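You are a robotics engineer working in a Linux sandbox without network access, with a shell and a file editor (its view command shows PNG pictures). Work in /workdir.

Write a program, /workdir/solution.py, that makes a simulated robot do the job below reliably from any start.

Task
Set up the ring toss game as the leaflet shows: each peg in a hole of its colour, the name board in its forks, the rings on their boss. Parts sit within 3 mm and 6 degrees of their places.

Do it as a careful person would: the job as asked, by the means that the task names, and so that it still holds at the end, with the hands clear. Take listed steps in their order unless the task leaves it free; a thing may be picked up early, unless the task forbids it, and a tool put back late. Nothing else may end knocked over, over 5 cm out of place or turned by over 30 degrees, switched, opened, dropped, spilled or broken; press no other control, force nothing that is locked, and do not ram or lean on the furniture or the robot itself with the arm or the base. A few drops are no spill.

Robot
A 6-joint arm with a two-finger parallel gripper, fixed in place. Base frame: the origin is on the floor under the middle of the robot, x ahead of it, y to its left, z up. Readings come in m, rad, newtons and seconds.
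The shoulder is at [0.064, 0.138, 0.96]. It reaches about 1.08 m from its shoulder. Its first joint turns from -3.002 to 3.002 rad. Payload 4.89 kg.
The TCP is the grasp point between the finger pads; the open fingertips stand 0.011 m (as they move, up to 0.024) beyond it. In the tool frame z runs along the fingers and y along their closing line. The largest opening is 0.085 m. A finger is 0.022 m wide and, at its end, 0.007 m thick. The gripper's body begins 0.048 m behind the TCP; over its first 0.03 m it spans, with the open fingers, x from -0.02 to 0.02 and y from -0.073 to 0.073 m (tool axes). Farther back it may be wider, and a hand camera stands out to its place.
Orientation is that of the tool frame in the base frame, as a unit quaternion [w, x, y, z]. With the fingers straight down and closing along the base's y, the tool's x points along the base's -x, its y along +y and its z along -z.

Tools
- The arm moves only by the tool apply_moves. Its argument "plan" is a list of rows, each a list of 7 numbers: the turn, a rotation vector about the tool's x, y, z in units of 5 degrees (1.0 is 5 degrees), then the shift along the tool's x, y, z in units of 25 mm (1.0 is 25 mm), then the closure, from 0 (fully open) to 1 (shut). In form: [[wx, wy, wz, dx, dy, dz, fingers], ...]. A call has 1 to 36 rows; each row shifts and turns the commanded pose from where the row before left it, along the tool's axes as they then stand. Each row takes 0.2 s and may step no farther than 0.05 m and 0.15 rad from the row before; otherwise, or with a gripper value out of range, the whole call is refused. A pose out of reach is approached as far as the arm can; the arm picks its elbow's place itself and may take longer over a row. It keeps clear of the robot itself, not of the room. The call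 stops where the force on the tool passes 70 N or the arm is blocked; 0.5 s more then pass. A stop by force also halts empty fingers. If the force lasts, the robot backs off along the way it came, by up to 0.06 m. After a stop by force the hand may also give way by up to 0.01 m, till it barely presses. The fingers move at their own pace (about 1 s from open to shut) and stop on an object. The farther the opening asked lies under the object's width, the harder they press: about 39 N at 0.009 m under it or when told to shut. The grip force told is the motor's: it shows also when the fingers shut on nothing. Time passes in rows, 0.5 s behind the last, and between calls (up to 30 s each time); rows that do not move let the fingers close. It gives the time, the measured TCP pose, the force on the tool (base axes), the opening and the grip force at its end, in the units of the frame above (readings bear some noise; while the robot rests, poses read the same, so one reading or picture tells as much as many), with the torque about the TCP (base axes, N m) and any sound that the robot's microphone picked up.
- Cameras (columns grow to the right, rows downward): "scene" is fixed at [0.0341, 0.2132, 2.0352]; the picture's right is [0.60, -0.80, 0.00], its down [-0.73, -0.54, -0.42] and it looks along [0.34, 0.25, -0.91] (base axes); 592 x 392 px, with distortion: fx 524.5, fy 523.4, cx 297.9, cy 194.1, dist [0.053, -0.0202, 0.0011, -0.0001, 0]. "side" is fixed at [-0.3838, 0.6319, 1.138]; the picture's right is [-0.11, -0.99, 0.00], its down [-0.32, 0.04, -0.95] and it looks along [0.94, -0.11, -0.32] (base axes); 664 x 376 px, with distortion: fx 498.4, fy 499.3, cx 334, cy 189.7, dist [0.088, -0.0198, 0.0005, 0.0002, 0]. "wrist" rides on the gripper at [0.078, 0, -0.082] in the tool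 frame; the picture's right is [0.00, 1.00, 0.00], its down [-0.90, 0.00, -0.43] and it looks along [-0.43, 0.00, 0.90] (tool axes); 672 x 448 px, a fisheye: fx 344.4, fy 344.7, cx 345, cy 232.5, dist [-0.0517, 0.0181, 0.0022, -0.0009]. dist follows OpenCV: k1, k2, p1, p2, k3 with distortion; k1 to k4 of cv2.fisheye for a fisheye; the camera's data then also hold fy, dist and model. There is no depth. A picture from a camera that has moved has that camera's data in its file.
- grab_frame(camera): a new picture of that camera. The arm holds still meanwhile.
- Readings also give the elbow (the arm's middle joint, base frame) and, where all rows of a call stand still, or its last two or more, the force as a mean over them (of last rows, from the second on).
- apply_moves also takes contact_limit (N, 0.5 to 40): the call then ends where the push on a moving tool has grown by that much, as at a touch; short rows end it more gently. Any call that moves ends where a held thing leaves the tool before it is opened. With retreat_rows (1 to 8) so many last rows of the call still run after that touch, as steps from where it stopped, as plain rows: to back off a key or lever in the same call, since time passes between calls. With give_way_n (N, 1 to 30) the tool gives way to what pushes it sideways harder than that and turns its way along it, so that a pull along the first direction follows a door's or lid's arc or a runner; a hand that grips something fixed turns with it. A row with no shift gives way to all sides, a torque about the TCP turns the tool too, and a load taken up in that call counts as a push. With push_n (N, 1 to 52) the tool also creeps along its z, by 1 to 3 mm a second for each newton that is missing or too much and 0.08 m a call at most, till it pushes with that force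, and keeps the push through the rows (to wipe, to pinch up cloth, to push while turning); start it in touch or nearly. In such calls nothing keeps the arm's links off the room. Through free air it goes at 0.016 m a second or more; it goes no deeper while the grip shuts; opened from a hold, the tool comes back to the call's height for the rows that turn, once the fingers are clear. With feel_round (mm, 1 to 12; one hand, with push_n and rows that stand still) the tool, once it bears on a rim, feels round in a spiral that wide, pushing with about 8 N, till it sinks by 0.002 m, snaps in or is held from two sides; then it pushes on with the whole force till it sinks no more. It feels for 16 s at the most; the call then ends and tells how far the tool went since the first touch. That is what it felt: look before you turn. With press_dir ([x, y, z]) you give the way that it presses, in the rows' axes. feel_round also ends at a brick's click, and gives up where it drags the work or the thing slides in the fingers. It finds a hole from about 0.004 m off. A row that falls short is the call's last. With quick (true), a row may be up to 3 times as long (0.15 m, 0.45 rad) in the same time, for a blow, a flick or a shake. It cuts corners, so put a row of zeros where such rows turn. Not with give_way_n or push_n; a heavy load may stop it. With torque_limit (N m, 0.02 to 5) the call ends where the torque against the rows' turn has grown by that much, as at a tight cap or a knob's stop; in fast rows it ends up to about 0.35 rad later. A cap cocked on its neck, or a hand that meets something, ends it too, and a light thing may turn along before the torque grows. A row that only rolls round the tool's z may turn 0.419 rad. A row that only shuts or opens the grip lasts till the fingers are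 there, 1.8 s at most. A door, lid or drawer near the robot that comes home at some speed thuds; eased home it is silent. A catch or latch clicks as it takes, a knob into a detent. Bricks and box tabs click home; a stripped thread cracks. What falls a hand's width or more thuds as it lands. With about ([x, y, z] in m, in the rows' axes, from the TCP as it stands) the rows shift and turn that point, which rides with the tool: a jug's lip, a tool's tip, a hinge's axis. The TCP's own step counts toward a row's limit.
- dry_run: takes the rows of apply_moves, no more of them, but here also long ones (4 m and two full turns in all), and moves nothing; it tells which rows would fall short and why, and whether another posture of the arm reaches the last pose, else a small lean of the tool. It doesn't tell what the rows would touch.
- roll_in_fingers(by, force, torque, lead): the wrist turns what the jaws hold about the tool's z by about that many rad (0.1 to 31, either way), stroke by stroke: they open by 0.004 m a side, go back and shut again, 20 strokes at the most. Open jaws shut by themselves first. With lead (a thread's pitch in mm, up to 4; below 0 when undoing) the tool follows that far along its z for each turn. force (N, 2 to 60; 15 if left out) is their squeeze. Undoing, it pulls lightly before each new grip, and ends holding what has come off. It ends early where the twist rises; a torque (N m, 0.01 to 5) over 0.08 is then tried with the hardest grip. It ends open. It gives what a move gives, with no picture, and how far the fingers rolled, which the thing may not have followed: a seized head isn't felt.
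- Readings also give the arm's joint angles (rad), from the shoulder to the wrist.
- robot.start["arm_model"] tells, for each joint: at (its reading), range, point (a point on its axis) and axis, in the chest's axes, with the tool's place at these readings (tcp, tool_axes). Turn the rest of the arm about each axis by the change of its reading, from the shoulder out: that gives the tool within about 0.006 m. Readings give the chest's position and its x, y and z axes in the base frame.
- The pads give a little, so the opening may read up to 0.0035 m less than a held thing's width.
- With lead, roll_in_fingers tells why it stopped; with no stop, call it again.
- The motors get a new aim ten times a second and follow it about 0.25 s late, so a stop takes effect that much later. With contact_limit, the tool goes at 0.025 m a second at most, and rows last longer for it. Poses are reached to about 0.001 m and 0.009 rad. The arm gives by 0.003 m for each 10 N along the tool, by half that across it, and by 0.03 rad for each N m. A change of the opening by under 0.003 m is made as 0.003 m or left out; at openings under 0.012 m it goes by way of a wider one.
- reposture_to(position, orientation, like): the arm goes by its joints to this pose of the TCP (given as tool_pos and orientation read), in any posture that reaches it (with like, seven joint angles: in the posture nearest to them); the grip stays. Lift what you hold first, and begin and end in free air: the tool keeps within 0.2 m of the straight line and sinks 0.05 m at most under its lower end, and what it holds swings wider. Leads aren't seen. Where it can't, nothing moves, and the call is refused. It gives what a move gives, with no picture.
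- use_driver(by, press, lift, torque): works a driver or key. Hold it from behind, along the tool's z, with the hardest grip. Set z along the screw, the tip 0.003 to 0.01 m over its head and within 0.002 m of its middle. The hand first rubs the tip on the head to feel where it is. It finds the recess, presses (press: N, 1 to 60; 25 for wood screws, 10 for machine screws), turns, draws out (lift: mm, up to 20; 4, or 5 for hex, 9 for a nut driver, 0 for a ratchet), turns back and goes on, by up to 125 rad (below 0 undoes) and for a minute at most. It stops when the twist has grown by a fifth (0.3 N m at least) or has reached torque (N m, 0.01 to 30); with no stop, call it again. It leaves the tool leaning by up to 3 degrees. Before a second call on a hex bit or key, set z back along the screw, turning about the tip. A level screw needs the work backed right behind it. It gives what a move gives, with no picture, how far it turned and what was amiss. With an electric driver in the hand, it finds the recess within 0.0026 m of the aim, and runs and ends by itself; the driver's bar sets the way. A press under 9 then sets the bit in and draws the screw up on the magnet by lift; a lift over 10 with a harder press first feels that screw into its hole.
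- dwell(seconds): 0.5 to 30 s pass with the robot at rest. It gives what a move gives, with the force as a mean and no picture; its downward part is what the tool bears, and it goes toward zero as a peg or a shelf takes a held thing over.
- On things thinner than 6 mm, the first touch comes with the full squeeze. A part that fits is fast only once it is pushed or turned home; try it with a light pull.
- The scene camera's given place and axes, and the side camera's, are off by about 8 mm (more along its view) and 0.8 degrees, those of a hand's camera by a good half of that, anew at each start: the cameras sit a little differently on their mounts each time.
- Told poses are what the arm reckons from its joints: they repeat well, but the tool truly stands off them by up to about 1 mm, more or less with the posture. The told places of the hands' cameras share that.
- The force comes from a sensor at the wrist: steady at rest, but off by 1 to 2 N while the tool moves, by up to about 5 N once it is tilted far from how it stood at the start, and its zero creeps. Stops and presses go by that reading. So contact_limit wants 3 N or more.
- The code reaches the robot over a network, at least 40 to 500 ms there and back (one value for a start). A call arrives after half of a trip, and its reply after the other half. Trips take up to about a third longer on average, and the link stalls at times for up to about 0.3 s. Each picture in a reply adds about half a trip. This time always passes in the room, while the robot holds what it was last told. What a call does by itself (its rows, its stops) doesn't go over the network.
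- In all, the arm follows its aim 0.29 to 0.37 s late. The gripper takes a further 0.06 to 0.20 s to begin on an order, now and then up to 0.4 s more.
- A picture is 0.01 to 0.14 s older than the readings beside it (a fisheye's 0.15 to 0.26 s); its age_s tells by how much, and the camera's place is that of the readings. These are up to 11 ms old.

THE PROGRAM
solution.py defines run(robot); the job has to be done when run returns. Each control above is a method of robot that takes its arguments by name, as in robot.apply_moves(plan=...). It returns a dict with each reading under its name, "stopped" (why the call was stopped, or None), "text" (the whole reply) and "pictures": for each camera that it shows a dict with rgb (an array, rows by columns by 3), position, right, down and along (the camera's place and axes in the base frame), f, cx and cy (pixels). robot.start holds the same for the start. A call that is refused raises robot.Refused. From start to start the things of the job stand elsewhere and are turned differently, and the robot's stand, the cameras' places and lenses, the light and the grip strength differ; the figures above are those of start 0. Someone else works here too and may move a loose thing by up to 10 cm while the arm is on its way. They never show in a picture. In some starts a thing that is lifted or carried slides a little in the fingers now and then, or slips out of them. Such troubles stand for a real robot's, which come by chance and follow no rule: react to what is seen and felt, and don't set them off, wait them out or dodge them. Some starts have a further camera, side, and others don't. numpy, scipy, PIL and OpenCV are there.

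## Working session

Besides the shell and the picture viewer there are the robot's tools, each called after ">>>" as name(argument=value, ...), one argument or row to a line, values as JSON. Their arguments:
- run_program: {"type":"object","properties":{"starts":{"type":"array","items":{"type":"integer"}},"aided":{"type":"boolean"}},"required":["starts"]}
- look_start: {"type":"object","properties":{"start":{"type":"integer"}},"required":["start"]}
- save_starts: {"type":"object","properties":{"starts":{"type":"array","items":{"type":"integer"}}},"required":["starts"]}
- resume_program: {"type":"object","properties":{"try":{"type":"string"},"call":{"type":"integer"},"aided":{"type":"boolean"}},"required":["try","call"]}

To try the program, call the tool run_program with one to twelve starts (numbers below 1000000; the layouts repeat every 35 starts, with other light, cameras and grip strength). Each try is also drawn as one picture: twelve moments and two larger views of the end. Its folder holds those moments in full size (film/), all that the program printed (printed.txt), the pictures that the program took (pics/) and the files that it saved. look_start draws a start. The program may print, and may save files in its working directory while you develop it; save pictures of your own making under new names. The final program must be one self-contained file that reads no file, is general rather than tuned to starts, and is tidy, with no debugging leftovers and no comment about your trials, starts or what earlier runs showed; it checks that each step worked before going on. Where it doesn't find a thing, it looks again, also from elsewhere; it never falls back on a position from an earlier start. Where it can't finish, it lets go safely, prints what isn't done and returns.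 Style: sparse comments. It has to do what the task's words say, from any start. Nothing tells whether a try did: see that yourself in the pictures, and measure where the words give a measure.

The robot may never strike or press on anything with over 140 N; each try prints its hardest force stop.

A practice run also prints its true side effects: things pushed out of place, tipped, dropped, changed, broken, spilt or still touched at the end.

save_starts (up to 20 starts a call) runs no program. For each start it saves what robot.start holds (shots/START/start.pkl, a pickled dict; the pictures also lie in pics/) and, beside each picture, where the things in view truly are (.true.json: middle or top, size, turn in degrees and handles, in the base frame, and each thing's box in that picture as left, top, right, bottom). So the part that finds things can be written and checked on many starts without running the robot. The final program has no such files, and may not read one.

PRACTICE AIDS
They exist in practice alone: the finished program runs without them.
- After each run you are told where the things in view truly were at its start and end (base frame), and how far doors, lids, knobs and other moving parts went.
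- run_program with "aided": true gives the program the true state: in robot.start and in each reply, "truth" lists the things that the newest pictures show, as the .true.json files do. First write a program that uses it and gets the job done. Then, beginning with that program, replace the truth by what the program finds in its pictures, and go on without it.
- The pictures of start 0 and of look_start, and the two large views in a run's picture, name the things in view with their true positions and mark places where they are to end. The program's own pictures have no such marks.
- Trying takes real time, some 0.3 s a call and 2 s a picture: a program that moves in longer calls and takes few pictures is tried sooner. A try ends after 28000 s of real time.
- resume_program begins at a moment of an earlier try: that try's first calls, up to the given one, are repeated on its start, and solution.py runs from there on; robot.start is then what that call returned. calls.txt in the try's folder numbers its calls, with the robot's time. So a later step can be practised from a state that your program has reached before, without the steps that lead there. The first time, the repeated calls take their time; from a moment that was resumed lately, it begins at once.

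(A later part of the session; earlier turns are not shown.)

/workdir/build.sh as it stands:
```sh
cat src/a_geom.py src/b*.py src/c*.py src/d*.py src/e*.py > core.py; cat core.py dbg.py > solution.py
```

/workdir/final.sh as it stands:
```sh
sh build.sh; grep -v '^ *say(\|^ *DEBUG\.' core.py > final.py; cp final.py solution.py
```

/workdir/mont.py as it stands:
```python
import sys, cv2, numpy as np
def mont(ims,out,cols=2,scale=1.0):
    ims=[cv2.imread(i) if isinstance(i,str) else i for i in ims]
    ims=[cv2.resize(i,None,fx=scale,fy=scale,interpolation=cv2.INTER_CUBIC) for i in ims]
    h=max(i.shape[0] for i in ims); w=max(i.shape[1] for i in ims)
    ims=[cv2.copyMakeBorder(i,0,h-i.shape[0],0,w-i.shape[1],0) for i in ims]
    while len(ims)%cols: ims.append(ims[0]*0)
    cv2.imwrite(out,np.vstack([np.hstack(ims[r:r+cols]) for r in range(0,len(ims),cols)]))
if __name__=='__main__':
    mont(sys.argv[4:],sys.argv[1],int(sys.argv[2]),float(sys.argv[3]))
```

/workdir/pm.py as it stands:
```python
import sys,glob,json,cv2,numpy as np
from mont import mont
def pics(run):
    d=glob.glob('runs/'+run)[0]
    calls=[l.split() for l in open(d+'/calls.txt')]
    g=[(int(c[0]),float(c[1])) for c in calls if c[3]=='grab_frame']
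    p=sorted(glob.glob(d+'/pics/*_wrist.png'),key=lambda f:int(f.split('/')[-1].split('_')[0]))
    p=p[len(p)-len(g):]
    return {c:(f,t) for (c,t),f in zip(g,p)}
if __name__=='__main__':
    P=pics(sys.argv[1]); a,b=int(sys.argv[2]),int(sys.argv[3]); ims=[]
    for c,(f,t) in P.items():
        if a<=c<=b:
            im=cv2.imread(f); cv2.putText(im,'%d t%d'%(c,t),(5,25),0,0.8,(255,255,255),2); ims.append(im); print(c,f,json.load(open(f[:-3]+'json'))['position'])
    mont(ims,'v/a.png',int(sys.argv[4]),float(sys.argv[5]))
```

View /workdir/runs/037_start1046/film.png

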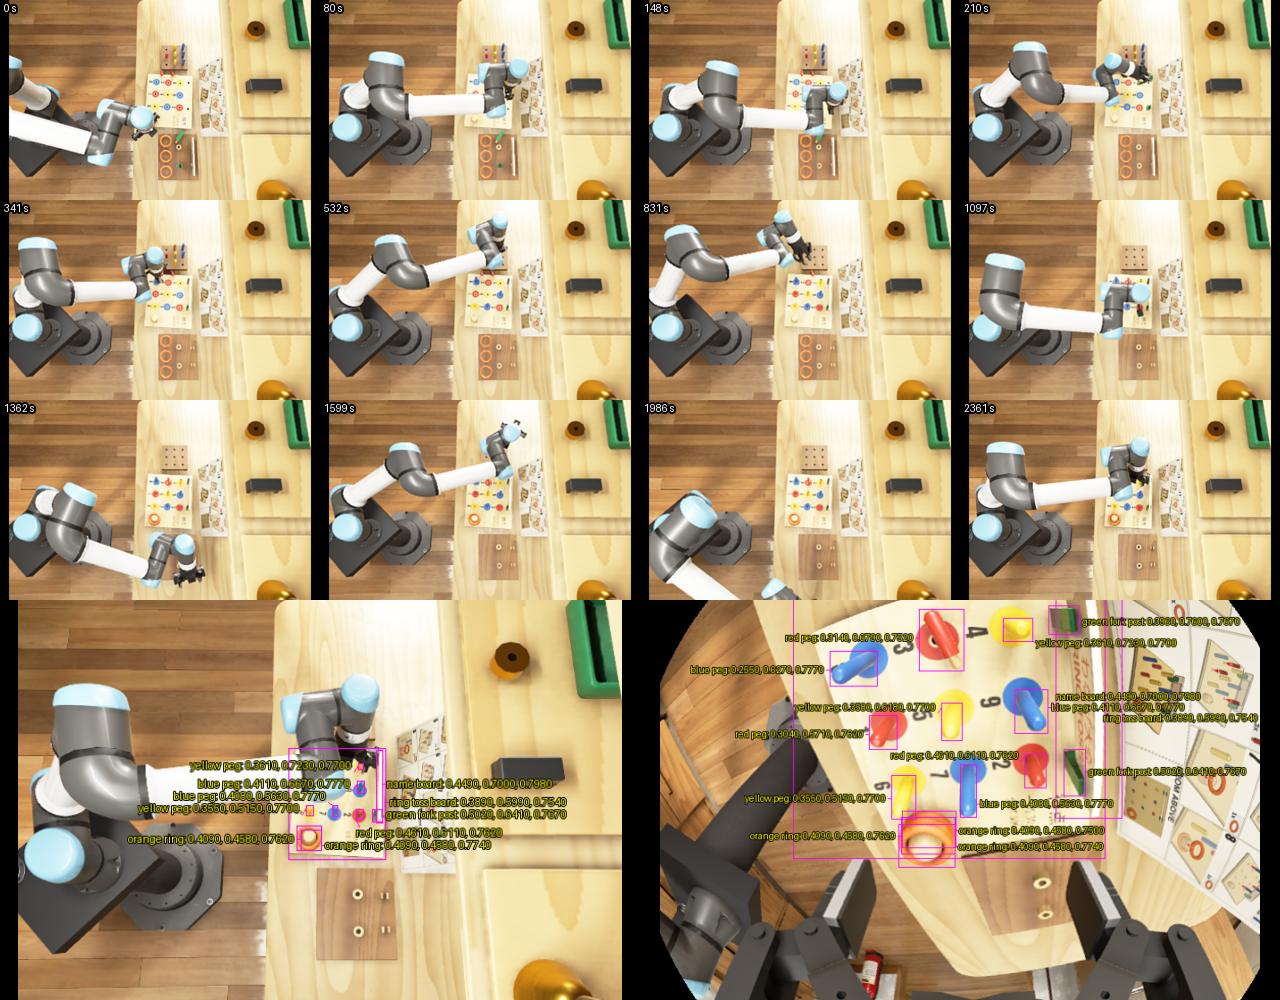

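```bash
cd /workdir && cat src/b4_find.py && cat src/b2_view.py && grep -c grab_frame runs/037_start1046/calls.txt && grep grab_frame runs/037_start1046/calls.txt | awk '{printf "%s(%d) ",$1,$2}' | cut -c1-1700
```

```text
# ---------------------------------------------------------------- finding the rack, tray, leaflet and name board

def border_contrast(views, face, colour, poses):
    """From 0 to 1 for each pose, how well the face's border parts this colour from what lies round it."""
    inside, outside = (np.einsum("nij,pj->npi", poses[:, :3, :3], np.vstack([face.border(d * MM) for d in insets]))
                       + poses[:, None, :3, 3] for insets in ((3, 9), (-6, -16)))
    total, count = np.zeros(len(poses)), np.full(len(poses), 0.5 * inside.shape[1] * len(views))
    for view in views:
        a, b = view.project(inside), view.project(outside)
        seen = view.sees(inside.reshape(-1, 3)).reshape(a.shape[:2]) & view.inside(b)
        seen &= view.sample(view.map("painted"), b) < 0.5
        step = view.sample(view.map("contrast", colour), a) - view.sample(view.map("contrast", colour), b)
        total += (seen * np.clip(step / 15, 0, 1) * view.sample(view.map("paint", colour), a)).sum(1)
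        count += seen.sum(1)
    return total / count


def hunt(views, face, colour, guess, spread, count=2000):
    """The pose with the best border contrast, within a spread of shifts and turns along the face's axes."""
    random, spread, middle = np.random.default_rng(0), np.array(spread, float), guess @ face.centre

    def moved(motions):
        steps = np.tile(np.eye(4), (len(motions), 1, 1))
        steps[:, :3, :3], steps[:, :3, 3] = Rotation.from_rotvec(motions[:, 3:]).as_matrix(), motions[:, :3]
        return middle @ steps @ invert(face.centre)

    motions = random.uniform(-1, 1, (count, 6)) * spread
    for scale in (0.2, 0.1, 0.06, 0.035, 0.02, 0.01):
        best = motions[np.argsort(-border_contrast(views, face, colour, moved(motions)))[:25]]
        motions = np.vstack([best, np.repeat(best, 12, 0) + random.normal(size=(300, 6)) * spread * scale])
    return moved(best)[0]


def print_share(views, T, others):
    """How much of the name board's face shows the red of its lettering, in the view that shows most."""
    shares = [0.0]
    for view in views:
        side = np.sign(carry(invert(T), view.eye)[1])
        points = carry(T, np.array(list(itertools.product(range(-60, 61, 3), [4 * side], range(15, 54, 3)))) * MM)
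        seen = view.sees(points, others)
        if seen.sum() > 100 and side * unit(view.eye - points.mean(0)) @ T[:3, 1] > 0.15:
            rgb = view.sample(view.rgb, view.project(points[seen]))
            shares.append(np.mean(rgb @ (1, -2, 1) > 0.07 * rgb.sum(1) + 5))
    return max(shares)


def sign_contrast(views, T):
    return border_contrast(views, aspect(SIGN, T, T[:3, 3] + UP).face, "white", T[None])[0]


def best_sign(views, guess, table, others):
    """The name board's pose near the guess, whether it stands, hangs askew or has toppled."""
    level = shift(*carry(guess, (0, 0, 0.03))[:2], table) @ turn(z=heading(guess))
    side, top = SIGN_SIDES[0].face, SIGN.core[0]
    standing = hunt(views, SIGN.face, "white", lift(level, 0.03), (0.1, 0.06, 0.035, 0, 0.4, 0.2), 8000)
    lying = hunt(views, side, "white", lift(level, 0.02) @ invert(side.centre), (0.1, 0.07, 0.02, 0.8, 0.2, 0.4), 8000)
    ways = []
    for T in (guess, standing, lying, lying @ side.centre @ turn(z=np.pi) @ invert(side.centre)):
        T = fit(views, SIGN, T, FREE, others, (8, 5, 3, 2))
        if abs(T[2, 2]) > 0.7:
            T = T @ turn(z=np.pi * (T[:3, 0] @ guess[:3, 0] < 0))
            pitch = -np.arcsin(T[2, 0]) * (abs(T[2, 0]) > 0.04)
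            T = shift(*carry(T, top)) @ turn(z=heading(T)) @ turn(y=pitch) @ shift(*-top)
            T = fit(views, SIGN, T, UPRIGHT, others, (3, 2))
        ways.append(T)
    return max(ways, key=lambda T: quality(views, SIGN, T, others) + sign_contrast(views, T))


# ---------------------------------------------------------------- finding pegs, forks and rings

def solidity(views, shape, points, others):
    """From 0 to 1, how well each point fits the inside of such a part in all views."""
    yes, count = np.zeros(len(points)), np.full(len(points), 0.7)
    for view in views:
        pixels = view.project(points)
        radius = shape.girth * view.focal[0] / np.linalg.norm(points - view.eye, axis=1)
        depth = np.minimum(view.sample(view.map("depth", shape.colour), pixels) / (0.8 * radius), 1)
        covered = (depth == 0) & (view.sample(view.map("painted"), pixels) > 0.5)
        tells = view.sees(points, others, shape.colour) & ~covered
        yes += tells * depth
        count += tells * np.where(depth > 0, 1, 2)
    return yes / count


def seeds(views, shape, spot, others):
    """Points round a spot on the table that may lie inside a part of this shape."""
    points = [np.zeros((0, 3))]
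    heights = spot[2] + np.arange(shape.girth, 0.1, 3 * MM)
    for view in views:
        depth = view.map("depth", shape.colour)
        v, u = np.nonzero((depth > 2) & (depth >= cv2.dilate(depth, np.ones((3, 3))) - 0.6))
        if len(u):
            rays = view.rays(np.c_[u, v][::len(u) // 1200 + 1])
            rays = rays[rays[:, 2] < -0.35]
            points.append((view.eye + rays * ((heights[:, None] - view.eye[2]) / rays[:, 2])[..., None]).reshape(-1, 3))
    points = np.vstack(points)
    points = points[np.linalg.norm((points - spot)[:, :2], axis=1) < 0.2]
    points = points[np.unique(np.rint(points / (3 * MM)), axis=0, return_index=True)[1]]
    rating = solidity(views, shape, points, others)
    order = np.argsort(-rating)[:2000]
    return points[order[rating[order] > 0.4]]


def attitudes(shape):
    around = np.radians(np.arange(0, 360, 15))
    if shape is RING:
        return [turn(z=a) @ turn(x=x, y=y) for a in around for x, y in ((0, 0), (0.35, 0), (-0.35, 0), (0, 0.35))]
    return [np.eye(4)] + [turn(z=a) @ turn(y=np.radians(t)) for t in (20, 40, 55, 72, 90) for a in around]


def guesses(views, shape, spot, others):
    """Rough poses of parts that the views show and the others don't explain, the likeliest first."""
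    points, turns = seeds(views, shape, spot, others), attitudes(shape)
    if not len(points):
        return
    cores = points[:, None, None] + [carry(R, shape.core - shape.core[0]) for R in turns]
    keys = np.rint(cores.reshape(-1, 3) / (2 * MM)).astype(np.int64) @ (1, 1 << 20, 1 << 40)
    cells, index = np.unique(keys, return_index=True, return_inverse=True)[1:]
    values = solidity(views, shape, cores.reshape(-1, 3)[cells], others)[index].reshape(cores.shape[:3])
    rating = (2 * values.mean(2) + values.min(2)) / 3 * (cores[..., 2].min(2) > spot[2] + 2 * MM)
    rating[:, 0] *= 1.08
    while rating.max() > 0.25:
        i, j = np.unravel_index(rating.argmax(), rating.shape)
        T = shift(*points[i]) @ turns[j] @ shift(*-shape.core[0])
        yield T
        rating[(shape.solids[0].at(T).gap(cores.reshape(-1, 3)).reshape(values.shape) < 3 * MM).all(2)] = 0


def tenon_evidence(views, shape, T, others):
    """How clearly the views show both sides of a tenon of bare wood where this pose has it."""
    total, count = 0.25, 1.0
    axis = carry(T, [(0, 0, z * MM) for z in (2, 4, 6, 8)])
    for view in views:
        if view.sees(axis, others + shape.at(T)[:1]).all():
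            side = unit(np.cross(T[:3, 2], axis[1] - view.eye))
            pixels = view.project(axis[:, None] + np.array([-8, -7, -3, -2, 2, 3, 7, 8])[:, None] * MM * side)
            grey = np.log(view.sample(view.rgb, pixels).mean((0, 2)) + 10)
            out_a, in_a, in_b, out_b = grey.reshape(4, 2).mean(1)
            bare = 1 - view.sample(view.map("paint", shape.colour), pixels[:, 2:6]).mean()
            total += bare ** 2 * np.clip(min(abs(in_a - out_a), abs(in_b - out_b)) / 0.15, 0, 1)
            count += 1
    return total / count


def slot_evidence(views, T, others):
    """How much the fork's slot differs from both prongs beside it."""
    total, count = 0.0, 1.0
    for view, side in itertools.product(views, (1, -1)):
        points = carry(T, np.array(list(itertools.product([10 * side], (0, -8, 8), (56, 61, 66)))) * MM)
        facing = side * unit(view.eye - points[1]) @ T[:3, 0]
        if facing > 0.2 and view.sees(points, others).all():
            slot, *prongs = np.log(view.sample(view.rgb, view.project(points)).reshape(3, 3, 3).mean(1) + 10)
            total += facing * np.clip(np.abs(prongs - slot).max(1).min() / 0.3, 0, 1)
            count += facing
    return total / count


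def merit(views, shape, T, others):
    value = quality(views, shape, T, others, 0.6)
    if not shape.length:
        return value
    tenon = tenon_evidence(views, shape, T, others) if lean(T) > 0.5 else 0.5
    if shape is FORK:
        return value + 0.4 * tenon + 0.3 * slot_evidence(views, T, others)
    return value + 0.2 * tenon + 0.1 * T[2, 2]


def flipped(shape, T):
    return T @ shift(z=TENON + shape.length) @ turn(x=np.pi)


def squared(shape, T):
    """The pose set on end or lying level where it nearly is; a round part's y-axis is made level."""
    pivot, axis = shape.core.mean(0) * (0, 0, 1), T[:3, 2]
    if abs(axis[2]) > np.cos(0.09):
        return shift(*carry(T, pivot)) @ turn(z=heading(T)) @ turn(x=np.pi * (axis[2] < 0)) @ shift(*-pivot)
    flat = abs(axis[2]) < 0.12
    axis = unit(axis * (1, 1, not flat))
    y = unit(np.cross(UP, axis))
    out = frame(carry(T, pivot), np.c_[np.cross(y, axis), y, axis]) @ shift(*-pivot)
    if shape is FORK:
        roll = heading(invert(out) @ T)
        out = out @ turn(z=roll - wrap(roll, np.pi / 2) * (flat or abs(wrap(roll, np.pi / 2)) < 0.15))
    return out


def refine(views, shape, T, others):
    for reaches in ((6, 3), (3,)):
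        T = squared(shape, fit(views, shape, T, FREE, others, reaches))
    return fit(views, shape, T, UPRIGHT, others, (2,))


def best_variant(views, shape, T, others):
    """Tries the ways round that look alike from afar."""
    ways = [T]
    if shape is FORK or shape.length and lean(T) > 0.5:
        ways.append(flipped(shape, T))
    if shape.length and 0.09 < lean(T) < 0.8:
        ways.append(shift(*carry(T, shape.core[0]) - shape.core[0]))
    if shape is FORK:
        count = 4 if abs(T[2, 2]) > 0.7 else 2
        ways = [way @ turn(z=i * np.pi / count) for way in ways for i in range(count)]
    ways = [refine(views, shape, way, others) for way in ways]
    return max(ways, key=lambda way: merit(views, shape, way, others))


def painted_share(views, points, colour, others):
    """How many looks at the points show this colour, and how many show no paint at all."""
    yes = no = 0.0
    for view in views:
        pixels = view.project(points[view.sees(points, others, colour)])
        values = view.sample(view.map("patch", colour), pixels)
        yes, no = yes + values.sum(), no + ((1 - values) * (view.sample(view.map("painted"), pixels) < 0.5)).sum()
    return yes, no


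def backed_by(views, shape, T, others):
    expected, backed = agreement(views, shape, T, others)
    yes, no = painted_share(views, carry(T, aspect(shape, T, T[:3, 3] + UP).core), shape.colour, others)
    showing = (backed > np.maximum(0.35 * expected, 8)).sum()
    return backed.sum() > 0.5 * expected.sum() and showing >= min(2, len(views)) and yes >= 1.5 * no


def silhouette(view, pieces):
    mask = np.zeros(view.rgb.shape[:2], np.uint8)
    for vertices in pieces:
        cv2.fillConvexPoly(mask, cv2.convexHull(np.rint(view.project(vertices)).astype(np.int32)), 1)
    return mask


def in_hand(view, shape, tool, held, others):
    """The part's pose in the tool frame, after it may have slid down or swung between the pads."""
    alike = [s.corners() for s in others if s.colour == shape.colour and view.sees(s.centre[None, :3, 3])[0]]
    patch, lit = view.map("patch", shape.colour), ramp(view.map("hsv")[..., 2], 0.15, 0.3)
    votes = (patch * (1 - silhouette(view, alike)) - (1 - patch) * lit) * (shape is not SIGN)
    view = view.seen_from(tool)
    aside = shift(y=np.clip((fit([view], shape, held, (1,), (), (5, 3)) - held)[1, 3], -MM, MM))

    def measure(T):
        mask = silhouette(view, [carry(aside @ T, vertices) for _, vertices in shape.pieces])
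        (expected,), (backed,) = agreement([view], shape, aside @ T, (), 1.5)
        return np.array([(mask * votes).sum(), backed - 0.35 * expected]), np.array([mask.sum(), expected])

    def rate(T):
        return (measure(T)[0] / scale).sum()

    scale = measure(held)[1] + 1
    down = unit(-tool[2, :3] * (1, 0, 1) + (0, 0, 0.01))
    slid = max((shift(*down * s * MM) @ held for s in np.arange(-6, 44, 1.5)), key=rate)
    if rate(slid) < rate(held) + 0.17:
        slid = held
    pivot = shift(z=finger_reach(2 * shape.girth) - 12 * MM)
    swings = (pivot @ turn(y=a) @ invert(pivot) @ T for T in (slid, held) for a in np.arange(-0.9, 0.92, 0.04))
    swung = max(swings, key=rate)
    return swung if rate(swung) > rate(slid) + 0.25 else slid


# ---------------------------------------------------------------- pictures

def ramp(x, a, b):
    return np.clip((x - a) / (b - a), 0, 1)


# hues (degrees), least saturation across them, most saturation, least value, channel mix for edges
PAINTS = {"red": ((-20, 14), (0.42, 0.55), 2, 0.1, (1, -1, 0)),
          "orange": ((15, 36), (0.66, 0.56), 2, 0.5, (1, -0.3, -0.7)),
          "yellow": ((33, 64), (0.74, 0.38), 2, 0.25, (0.3, 0.7, -1)),
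          "green": ((62, 180), (0.36, 0.25, 0.15, 0.15, 0.25), 2, 0.07, (-1, 1, 0)),
          "blue": ((195, 255), (0.28, 0.28), 2, 0.08, (-1, 0, 1)),
          "white": ((-70, 310), (-1, -1), 0.25, 0.3, (-0.7, 0, 1)),
          "brown": ((12, 33), (0.2, 0.2), 0.72, 0.1, (0.5, -1, 0))}
VIVID = ("red", "orange", "yellow", "green", "blue")


class View:
    def __init__(self, picture, mount=None, hand=()):
        self.rgb = np.asarray(picture["rgb"], np.float32)
        self.told = frame(picture["position"], np.c_[picture["right"], picture["down"], picture["along"]])
        self.focal = np.array([picture["f"], picture.get("fy", picture["f"])])
        self.middle = np.array([picture["cx"], picture["cy"]])
        self.k = np.r_[picture.get("dist", ()), np.zeros(5)]
        self.fisheye = picture.get("model") == "fisheye"
        self.hand = list(hand)
        self.maps = {}
        self.remount(np.eye(4) if mount is None else mount)

    def remount(self, mount):
        self.pose = self.told @ mount
        self.eye = self.pose[:3, 3]

    def seen_from(self, T):
        """The same picture with its camera given in the frame T, and nothing taken as hidden."""
        view = copy.copy(self)
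        view.told, view.hand = invert(T) @ self.pose, []
        view.remount(np.eye(4))
        return view

    def project(self, points):
        q, k = (points - self.eye) @ self.pose[:3, :3], self.k
        r = np.hypot(q[..., 0], q[..., 1]) + 1e-12
        if self.fisheye:
            t = np.minimum(np.arctan2(r, q[..., 2]), 1.5)
            s = t * t
            xy = q[..., :2] * (t * (1 + s * (k[0] + s * (k[1] + s * (k[2] + s * k[3])))) / r)[..., None]
        else:
            depth = np.maximum(q[..., 2], r / 1.2)
            x, y = q[..., 0] / depth, q[..., 1] / depth
            s = x * x + y * y
            g = 1 + s * (k[0] + s * (k[1] + s * k[4]))
            xy = np.stack([x * g + 2 * k[2] * x * y + k[3] * (s + 2 * x * x),
                           y * g + k[2] * (s + 2 * y * y) + 2 * k[3] * x * y], -1)
        return xy * self.focal + self.middle

    def rays(self, pixels):
        xy = (np.asarray(pixels, float) - self.middle) / self.focal
        if self.fisheye:
            xy = cv2.fisheye.undistortPoints(xy[:, None], np.eye(3), self.k[:4])
        else:
            xy = cv2.undistortPoints(xy[:, None], np.eye(3), self.k[:5])
        return unit(np.c_[xy[:, 0], np.ones(len(xy))]) @ self.pose[:3, :3].T

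    def inside(self, pixels, border=4):
        height, width = self.rgb.shape[:2]
        u, v = pixels[..., 0], pixels[..., 1]
        ok = (u > border) & (v > border) & (u < width - 1 - border) & (v < height - 1 - border)
        return ok & (np.linalg.norm((pixels - self.middle) / self.focal, axis=-1) < 0.93)

    def sees(self, points, others=(), colour=None):
        """Whether each point is in plain view, and not seen against something else of its colour."""
        ok = self.inside(self.project(points))
        depths = np.linalg.norm(points - self.eye, axis=1)
        rays = (points - self.eye) / depths[:, None]
        for solids, margin in ((self.hand, 1.5 * MM), (others, -0.5 * MM)):
            for solid in solids:
                middle = solid.centre[:3, 3] - self.eye
                near = ok & (middle @ middle - (rays @ middle) ** 2 < (solid.radius + 3 * MM) ** 2)
                if near.any():
                    alike = colour is not None and solid.colour == colour
                    entry = solid.entry(self.eye, rays[near], 1.5 * MM if alike else margin)
                    ok[near] = np.isinf(entry) if alike else entry > depths[near]
        return ok

    @staticmethod
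    def sample(image, pixels):
        flat = pixels.reshape(-1, 2).astype(np.float32)
        if not len(flat):
            return np.zeros(pixels.shape[:-1] + image.shape[2:])
        padded = np.vstack([flat, np.zeros((-len(flat) % 512, 2), np.float32)]).reshape(-1, 512, 2)
        out = cv2.remap(image, padded, None, cv2.INTER_LINEAR).reshape((-1,) + image.shape[2:])
        return out[:len(flat)].reshape(pixels.shape[:-1] + image.shape[2:])

    def map(self, kind, colour=None):
        if (kind, colour) not in self.maps:
            self.maps[kind, colour] = getattr(self, "make_" + kind)(colour).astype(np.float32)
        return self.maps[kind, colour]

    def make_hsv(self, _):
        return cv2.cvtColor(cv2.GaussianBlur(self.rgb, (0, 0), 0.7) / 255, cv2.COLOR_RGB2HSV)

    def make_paint(self, colour):
        """From 0 to 1, how surely each pixel has this colour."""
        hue, saturation, value = cv2.split(self.map("hsv"))
        (low, high), least, most, darkest, _ = PAINTS[colour]
        hue = (hue + 60) % 360 - 60
        palest = np.interp(hue, np.linspace(low, high, len(least)), least)
        vividness = np.minimum(saturation - palest, most - saturation)
        return (ramp(np.minimum(hue - low, high - hue), -2.5, 2.5) * ramp(vividness, -0.06, 0.06)
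                * ramp(value, 0.75 * darkest, 1.25 * darkest))

    def make_contrast(self, colour):
        return cv2.GaussianBlur(self.rgb @ np.array(PAINTS[colour][4], np.float32), (0, 0), 0.6)

    def make_patch(self, colour):
        """The pixels of this colour, with highlights, print and the forks' dark slots filled in."""
        size = {"green": 15, "white": 9}.get(colour, 3)
        mask = (self.map("paint", colour) > 0.5).astype(np.uint8)
        return cv2.morphologyEx(mask, cv2.MORPH_CLOSE, np.ones((size, size)))

    def make_depth(self, colour):
        """How many pixels deep each pixel lies in a patch of this colour."""
        return cv2.distanceTransform(self.map("patch", colour).astype(np.uint8), cv2.DIST_L2, 5)

    def make_painted(self, _):
        return cv2.dilate(np.max([self.map("paint", colour) for colour in VIVID], 0), np.ones((3, 3)))


369
2(6) 4(14) 6(17) 8(21) 10(25) 12(29) 14(34) 17(45) 19(50) 21(54) 23(57) 26(87) 28(92) 30(96) 32(103) 35(117) 37(125) 40(132) 43(138) 47(144) 49(148) 56(164) 58(167) 60(171) 62(176) 65(189) 68(198) 72(203) 74(208) 81(224) 83(229) 85(234) 87(242) 89(247) 92(257) 95(265) 99(270) 101(274) 108(289) 110(293) 112(297) 114(306) 116(310) 119(316) 122(322) 126(328) 128(331) 135(347) 137(352) 139(355) 142(361) 146(367) 148(371) 155(387) 157(391) 159(394) 162(400) 166(406) 168(410) 170(416) 173(422) 177(427) 179(431) 187(449) 189(454) 191(459) 194(475) 196(483) 198(489) 201(496) 205(501) 207(505) 214(521) 216(526) 218(532) 221(539) 225(544) 227(548) 234(566) 236(571) 238(577) 240(580) 242(584) 244(589) 246(599) 248(603) 250(607) 252(611) 254(616) 256(621) 258(625) 261(632) 265(637) 267(641) 274(657) 276(662) 278(667) 281(683) 283(692) 286(701) 288(706) 290(710) 292(714) 294(720) 296(725) 298(731) 301(739) 305(744)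 307(749) 315(769) 317(774) 319(778) 321(781) 323(787) 326(795) 330(800) 332(806) 339(822) 341(827) 343(831) 345(834) 347(840) 350(848) 354(853) 356(857) 360(863) 367(898) 369(903) 371(908) 373(914) 375(919) 378(925) 381(934) 385(940) 387(945) 391(953) 395(962) 397(967) 399(971) 402(980) 406(986) 408(991) 412(998) 416(1006) 418(1011) 420(1016) 423(1024) 426(1029) 428(1033) 432(1040) 436(1049) 438(1054) 440(1059) 443(1075) 445(1080) 447(1083) 449(1087) 451(1096) 453(1100) 455(1104) 457(1109) 461(1128) 463(1133) 465(1137) 467(1144) 470(1154) 472(1159) 474(1164) 476(1167) 479(1184) 481(1189) 483(1193) 485(1198) 487(1205) 489(1207) 491(1210) 493(1213) 495(1220) 497(1225) 499(1229) 501(1233) 504(1248) 506(1252) 508(1255) 510(1259) 513(1268) 515(1272) 517(1277) 519(1282) 522(1292)
```

```bash
cd /workdir && python pm.py 037_start1046 321 378 4 0.5 >/dev/null; sed -n 350,368p runs/037_start1046/calls.txt
```

```text
350 848.2 s grab_frame
351 850.0 s apply_moves
352 852.0 s apply_moves
353 853.5 s apply_moves
354 853.6 s grab_frame
355 857.1 s apply_moves
356 857.2 s grab_frame
357 858.9 s apply_moves
358 862.2 s apply_moves
359 863.3 s apply_moves
360 863.4 s grab_frame
361 882.6 s apply_moves
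362 884.0 s apply_moves
363 886.2 s apply_moves
364 888.6 s apply_moves
365 896.6 s apply_moves
366 898.5 s apply_moves
367 898.6 s grab_frame
368 903.3 s apply_moves
```

View /workdir/v/a.png

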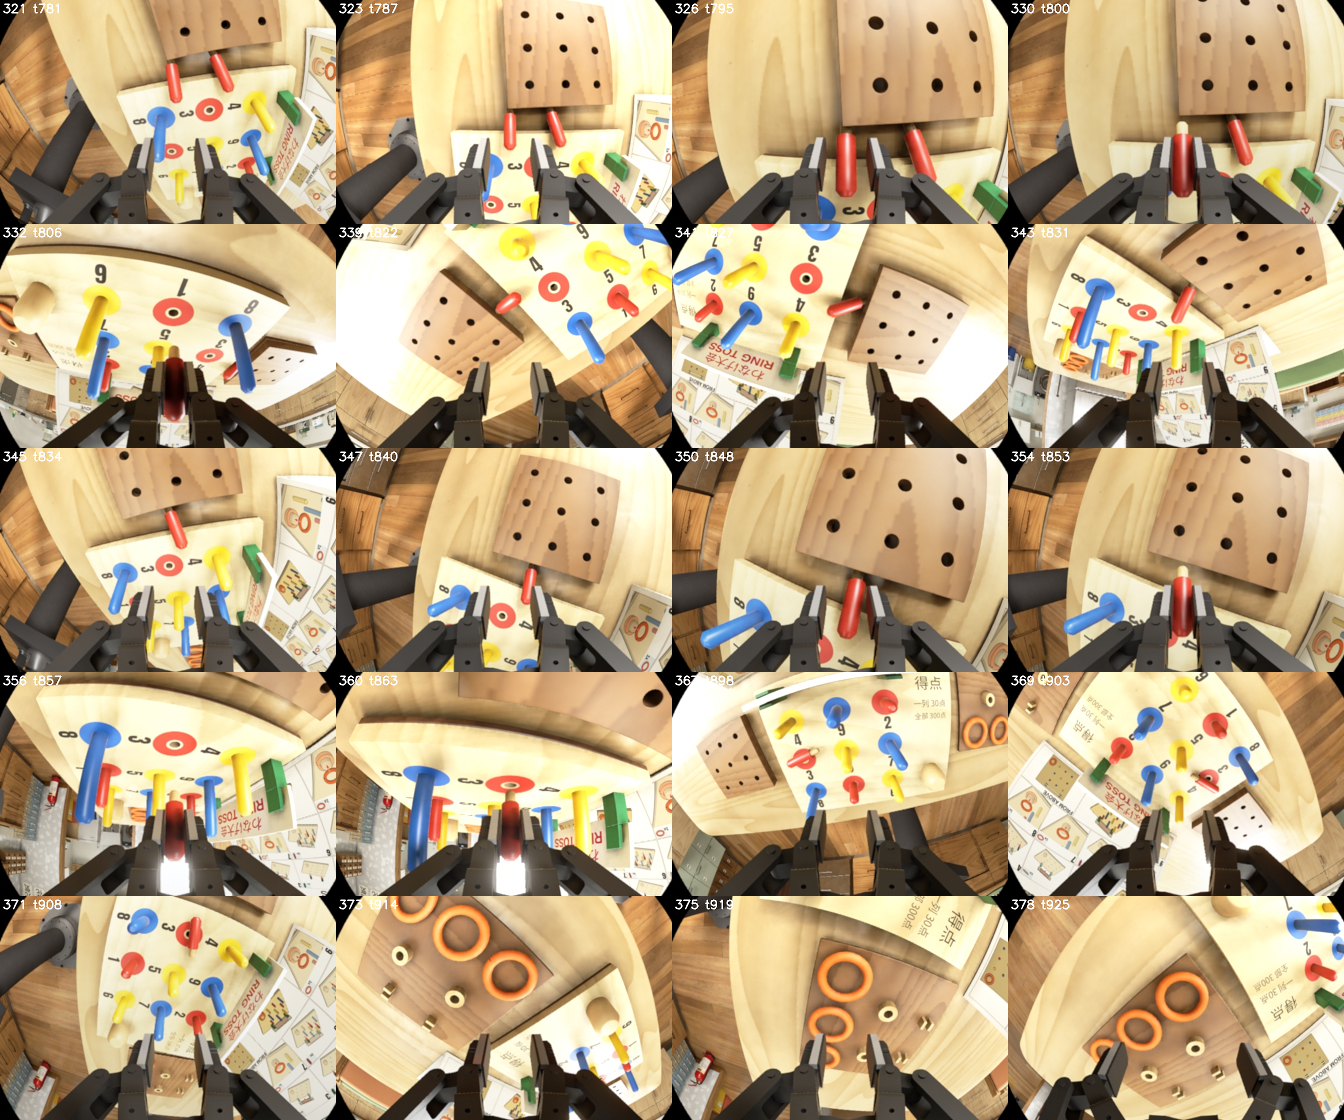

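```bash
cd /workdir && sh build.sh && python - <<'E'
import pm,cv2,numpy as np
P=pm.pics('037_start1046'); ims=[]
for c in (350,354,356,360):
    im=cv2.imread(P[c][0])[170:420,250:450]; ims.append(cv2.resize(im,None,fx=1.7,fy=1.7,interpolation=cv2.INTER_CUBIC))
cv2.imwrite('v/b.png',np.hstack(ims))
E
```

```text
(no output)
```

View /workdir/v/b.png

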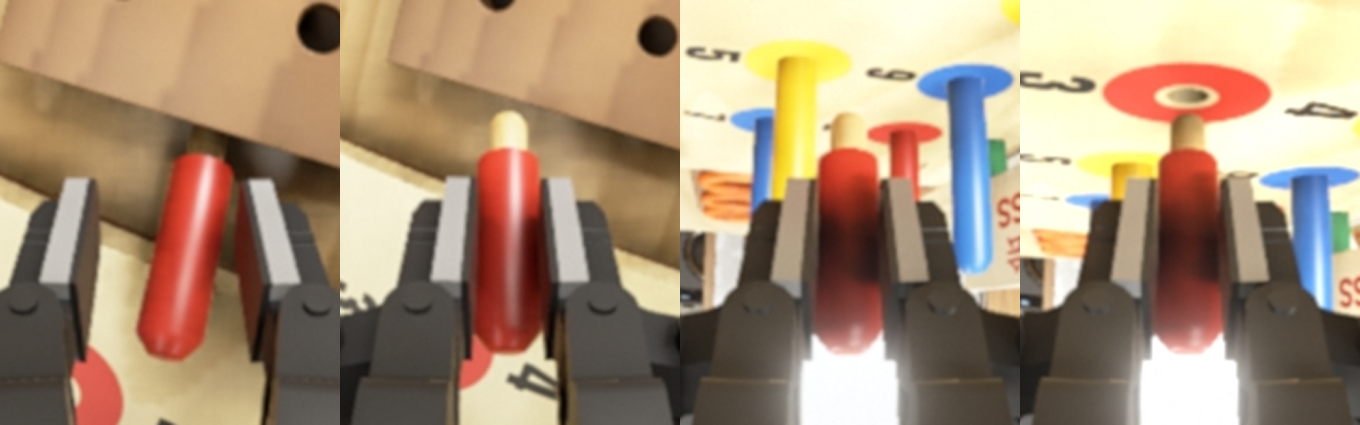

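>>> run_program(
  starts=[1045,1046],
  aided=true,
)

```text
start 1045: the program ran to its end; ended at 1668 s after 687 calls; force stops 0; side effects: none; picture: runs/038_start1045/film.png
truly, at the start (base frame, m): ring toss board middle [0.355, 0.564, 0.754], turned -46.0 degrees; yellow peg middle [0.219, 0.75, 0.768], turned -45.0 degrees; blue peg middle [0.255, 0.785, 0.775], turned -45.0 degrees; red peg middle [0.065, 0.832, 0.728], turned -132.0 degrees; red peg middle [0.181, 0.662, 0.752], turned -127.0 degrees; yellow peg middle [0.184, 0.785, 0.768], turned -45.0 degrees; blue peg middle [0.219, 0.82, 0.775], turned -45.0 degrees; blue peg middle [0.184, 0.856, 0.775], turned -45.0 degrees; red peg middle [0.113, 0.785, 0.76], turned -45.0 degrees; yellow peg middle [0.148, 0.82, 0.768], turned -45.0 degrees; green fork post middle [0.554, 0.442, 0.765], turned -175.0 degrees; green fork post middle [0.651, 0.339, 0.766], turned -45.0 degrees; name board middle [0.668, 0.428, 0.758], turned -45.0 degrees; orange ring middle [0.505, 0.382, 0.734], turned -45.0 degrees; orange ring middle [0.564, 0.323, 0.734], turned -45.0 degrees; orange ring middle [0.622, 0.264, 0.734], turned -45.0 degrees
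truly, at the end (base frame, m): ring toss board middle [0.355, 0.564, 0.754], turned -46.0 degrees; yellow peg middle [0.324, 0.479, 0.77], turned -77.0 degrees; blue peg middle [0.376, 0.528, 0.777], turned 136.0 degrees; red peg middle [0.273, 0.532, 0.762], turned -12.0 degrees; red peg middle [0.428, 0.578, 0.762], turned -147.0 degrees; yellow peg middle [0.324, 0.582, 0.77], turned 14.0 degrees; blue peg middle [0.22, 0.586, 0.777], turned -57.0 degrees; blue peg middle [0.375, 0.632, 0.777], turned -65.0 degrees; red peg middle [0.272, 0.636, 0.762], turned -61.0 degrees; yellow peg middle [0.324, 0.686, 0.77], turned -65.0 degrees; green fork post middle [0.467, 0.609, 0.767], turned 134.0 degrees; green fork post middle [0.356, 0.725, 0.767], turned -46.0 degrees; name board middle [0.412, 0.667, 0.798], turned -46.0 degrees; orange ring middle [0.38, 0.424, 0.75], turned 24.0 degrees; orange ring middle [0.382, 0.425, 0.762], turned 32.0 degrees; orange ring middle [0.377, 0.424, 0.774], turned 2.0 degrees
Trying again: something is in the way of a blue peg.
Trying again: something is in the way of a blue peg.
Trying again: a yellow peg slipped out of the fingers.
Trying again: something is in the way of a ring.
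The game is set up.
real 1588s cpu 145s pics 227

start 1046: the program ran to its end; ended at 1035 s after 437 calls; force stops 0; side effects: none; picture: runs/038_start1046/film.png
truly, at the start (base frame, m): ring toss board middle [0.389, 0.599, 0.754], turned -48.0 degrees; yellow peg middle [0.254, 0.785, 0.768], turned -45.0 degrees; blue peg middle [0.29, 0.82, 0.775], turned -45.0 degrees; red peg middle [0.238, 0.691, 0.746], turned 53.0 degrees; red peg middle [0.282, 0.734, 0.744], turned 112.0 degrees; yellow peg middle [0.219, 0.82, 0.768], turned -45.0 degrees; blue peg middle [0.254, 0.856, 0.775], turned -45.0 degrees; blue peg middle [0.219, 0.891, 0.775], turned -45.0 degrees; red peg middle [0.184, 0.785, 0.76], turned 63.0 degrees; yellow peg middle [0.184, 0.856, 0.768], turned -45.0 degrees; green fork post middle [0.578, 0.487, 0.739], turned -168.0 degrees; green fork post middle [0.686, 0.375, 0.766], turned -45.0 degrees; name board middle [0.703, 0.463, 0.758], turned -45.0 degrees; orange ring middle [0.54, 0.417, 0.734], turned -45.0 degrees; orange ring middle [0.599, 0.359, 0.734], turned -45.0 degrees; orange ring middle [0.658, 0.3, 0.734], turned -45.0 degrees
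truly, at the end (base frame, m): ring toss board middle [0.389, 0.599, 0.754], turned -48.0 degrees; yellow peg middle [0.355, 0.515, 0.77], turned -84.0 degrees; blue peg middle [0.255, 0.626, 0.777], turned -65.0 degrees; red peg middle [0.305, 0.571, 0.762], turned 160.0 degrees; red peg middle [0.308, 0.675, 0.762], turned 130.0 degrees; yellow peg middle [0.358, 0.618, 0.77], turned -67.0 degrees; blue peg middle [0.409, 0.563, 0.777], turned -84.0 degrees; blue peg middle [0.412, 0.666, 0.777], turned -46.0 degrees; red peg middle [0.462, 0.611, 0.762], turned 37.0 degrees; yellow peg middle [0.361, 0.723, 0.77], turned -67.0 degrees; green fork post middle [0.396, 0.76, 0.767], turned 132.0 degrees; green fork post middle [0.502, 0.641, 0.767], turned -48.0 degrees; name board middle [0.449, 0.7, 0.798], turned -48.0 degrees; orange ring middle [0.408, 0.458, 0.774], turned -8.0 degrees; orange ring middle [0.408, 0.459, 0.75], turned 33.0 degrees; orange ring middle [0.406, 0.459, 0.762], turned -21.0 degrees
Trying again: a blue peg was moved.
The game is set up.
real 965s cpu 65s pics 154
```

```bash
cd /workdir && sh final.sh; grep -n 'take red' runs/038_start1046/trace.txt; awk '/take red/{n++} n>=2' runs/038_start1046/trace.txt | head -40 | cut -c1-170
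```

```text
63:694 #101 take red peg 16.0 32.0 0.00 0.00 0 0.00
69:749 #109 take red peg 16.0 32.0 44.3 14.3 0.40 0.50
75:802 #117 take red peg 16.0 32.0 48.3 20.5 0.40 0.37
749 #109 take red peg 16.0 32.0 44.3 14.3 0.40 0.50
754 #110   confirm 59 0.93
762 #111   confirm 101 0.94
766 #111   load 1.01
767 #112 put place 30.1 0.31
779 #113   touch place -1.06
802 #117 take red peg 16.0 32.0 48.3 20.5 0.40 0.37
808 #118   confirm 46 0.85
816 #119   confirm 101 0.92
820 #119   load 1.03
821 #120 put place 30.0 0.64
830 #121   touch place -1.00
867 #126 take ring 69.0 85.0 0.00 0.00 0.30 0.50
873 #127   confirm 109 0.98
881 #128   confirm 181 0.89
886 #128   load 0.83
887 #129 put place 0.11 0.34
899 #130   touch place -0.00
900 #131   centred [-0.06 0.80 -0.00] [-0.74 0.31 0.00] [409.1 458.3 744.5] [408.0 459.0 750.0]
913 #133 take ring 69.0 85.0 0.00 0.00 0.30 0.47
919 #134   confirm 114 0.88
927 #135   confirm 182 0.93
932 #135   load 1.22
932 #136 put place 0.17 0.48
942 #137   touch place -0.10
943 #138   centred [0.35 0.58 -0.00] [-0.66 -0.15 0.00] [409.1 458.3 756.5] [408.0 458.0 762.0]
965 #142 take ring 69.0 85.0 0.00 0.00 0.30 0.47
971 #143   confirm 114 0.87
979 #144   confirm 182 0.89
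984 #144   load 1.02
984 #145 put place 0.18 0.53
993 #146   touch place -0.20
994 #147   centred [-0.15 0.55 0.00] [-0.48 0.31 0.00] [408.9 457.8 768.5] [408.0 458.0 774.0]
1034 #154 >> The game is set up.
1034 #154 >> real 965s cpu 65s pics 154
```

```bash
cd /workdir && cmp solution.py runs/037_start1036/solution.py && echo clean; grep -v 'confirm\|load' runs/038_start1045/trace.txt | cut -c1-165
```

```text
clean
34 #7 calibration 6 0.43 [2.10 1.87 2.45] [354.8 563.3 720.4]
99 #15 survey [2 1 3 3 3 3] [leaflet tray rack]
115 #17 take fork 20.0 36.0 0.00 0.00 0 0.06
133 #20 put place 0.08 0.00
143 #21   touch place 0.10
159 #23 take fork 20.0 36.0 0.00 0.00 0 0.01
174 #26 put place 0.00 0.01
186 #27   touch place 2.00
219 #32 take name board 8.0 24.0 0.00 0.00 0 0.18
242 #35 put place 0.06 0.10
254 #36   touch place -1.04
285 #41 take blue peg 16.0 32.0 0.00 0.00 0 0.01
302 #44 put place 0.01 0.00
306 #45   in hand [-34.0 0.00 -9.1] -30.9
315 #45   touch place 4.7
330 #47 take blue peg 16.0 32.0 0.00 0.00 0 0.01
348 #50 put place 0.07 0.00
358 #51   touch place -0.70
373 #53 take blue peg 16.0 32.0 0.00 0.00 0 0.00
388 #56 put place 0.18 0.00
398 #57   touch place -0.10
442 #64 take blue peg 16.0 32.0 90.0 30.0 1 0.83
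459 #65 >> Trying again: something is in the way of a blue peg.
481 #69 take blue peg 16.0 32.0 90.0 30.0 1 1.83
501 #70 >> Trying again: something is in the way of a blue peg.
522 #74 take blue peg 16.0 32.0 90.0 15.0 0.50 0.72
548 #77 put rack 75.0 2.98
559 #78   touch rack -0.80
574 #80 take blue peg 16.0 32.0 0.00 0.00 0 0.00
592 #83 put place 0.16 0.00
596 #84   in hand [-35.0 0.00 -10.4] -33.2
605 #84   touch place 4.9
651 #91 take blue peg 16.0 32.0 90.0 15.0 0.50 0.58
676 #94 put rack 74.9 2.95
688 #95   touch rack -0.23
705 #97 take blue peg 16.0 32.0 0.00 0.00 0 0.00
721 #100 put place 0.01 0.00
725 #101   in hand [-35.5 0.00 -10.3] -33.2
733 #101   touch place 3.9
779 #108 take blue peg 16.0 32.0 90.0 0.00 1 0.35
817 #111 put rest 0.26 0.98
829 #112   touch rest -0.40
853 #116 take blue peg 16.0 32.0 90.0 45.0 0.40 1.10
872 #119 put place 45.1 0.63
877 #120   in hand [7.4 0.00 7.5] 0.00
883 #120   touch place -0.81
918 #125 take yellow peg 16.0 32.0 0.00 0.00 0 0.00
937 #128 put place 0.08 0.00
948 #129   touch place -0.30
962 #131 take yellow peg 16.0 32.0 0.00 0.00 0 0.00
981 #134 put place 0.23 0.00
984 #134 >> Trying again: a yellow peg slipped out of the fingers.
1006 #138 search [2 1 3 3 3 3]
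1030 #142 take yellow peg 16.0 32.0 90.0 15.0 1 0.38
1073 #145 put rest 15.0 1.05
1084 #146   touch rest 0.70
1106 #150 take yellow peg 16.0 32.0 90.0 45.0 0.40 1.14
1124 #153 put place 45.1 0.63
1140 #154   touch place -1.16
1155 #156 take yellow peg 16.0 32.0 0.00 0.00 0 0.00
1174 #159 put place 0.02 0.00
1183 #160   touch place -0.70
1218 #165 take red peg 16.0 32.0 0.00 0.00 0.10 0.00
1237 #168 put place 0.16 0.00
1247 #169   touch place 0.20
1262 #171 take red peg 16.0 32.0 0.00 0.00 0 0.00
1281 #174 put place 0.00 0.00
1291 #175   touch place -0.30
1323 #179 take red peg 16.0 32.0 90.0 15.0 0.40 0.75
1345 #182 put rack 75.0 2.91
1364 #183   touch rack -0.84
1379 #185 take red peg 16.0 32.0 0.00 0.00 0 0.00
1396 #188 put place 0.00 0.00
1406 #189   touch place -0.50
1446 #194 take ring 69.0 85.0 0.00 0.00 0.30 0.49
1468 #197 put place 0.12 0.35
1479 #198   touch place -0.00
1481 #199   centred [-0.37 0.32 0.00] [-0.21 0.44 0.00] [379.1 423.4 744.4] [380.0 424.0 750.0]
1495 #201 take ring 69.0 85.0 0.00 0.00 0.30 0.49
1513 #204 put place 0.12 0.41
1524 #205   touch place -0.00
1525 #206   centred [-1.02 -0.04 0.00] [0.32 0.97 0.00] [379.2 423.5 756.4] [380.0 425.0 762.0]
1539 #208 take ring 69.0 85.0 0.00 0.00 0.30 0.47
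1553 #209 >> Trying again: something is in the way of a ring.
1578 #213 take ring 69.0 85.0 0.00 0.00 0.30 0.47
1595 #216 put place 0.14 0.65
1605 #217   touch place 0.60
1606 #218   centred [0.23 2.50 -0.00] [-2.46 0.47 0.00] [379.2 423.5 768.4] [377.0 424.0 774.0]
1616 #219   centred [0.11 1.71 -0.00] [-1.68 0.37 0.00] [379.2 423.5 768.4] [377.0 425.0 774.0]
1626 #220   centred [0.34 0.79 -0.00] [-0.86 -0.11 0.00] [379.2 423.5 768.4] [377.0 424.0 774.0]
1667 #227 >> The game is set up.
1667 #227 >> real 1588s cpu 145s pics 227
```

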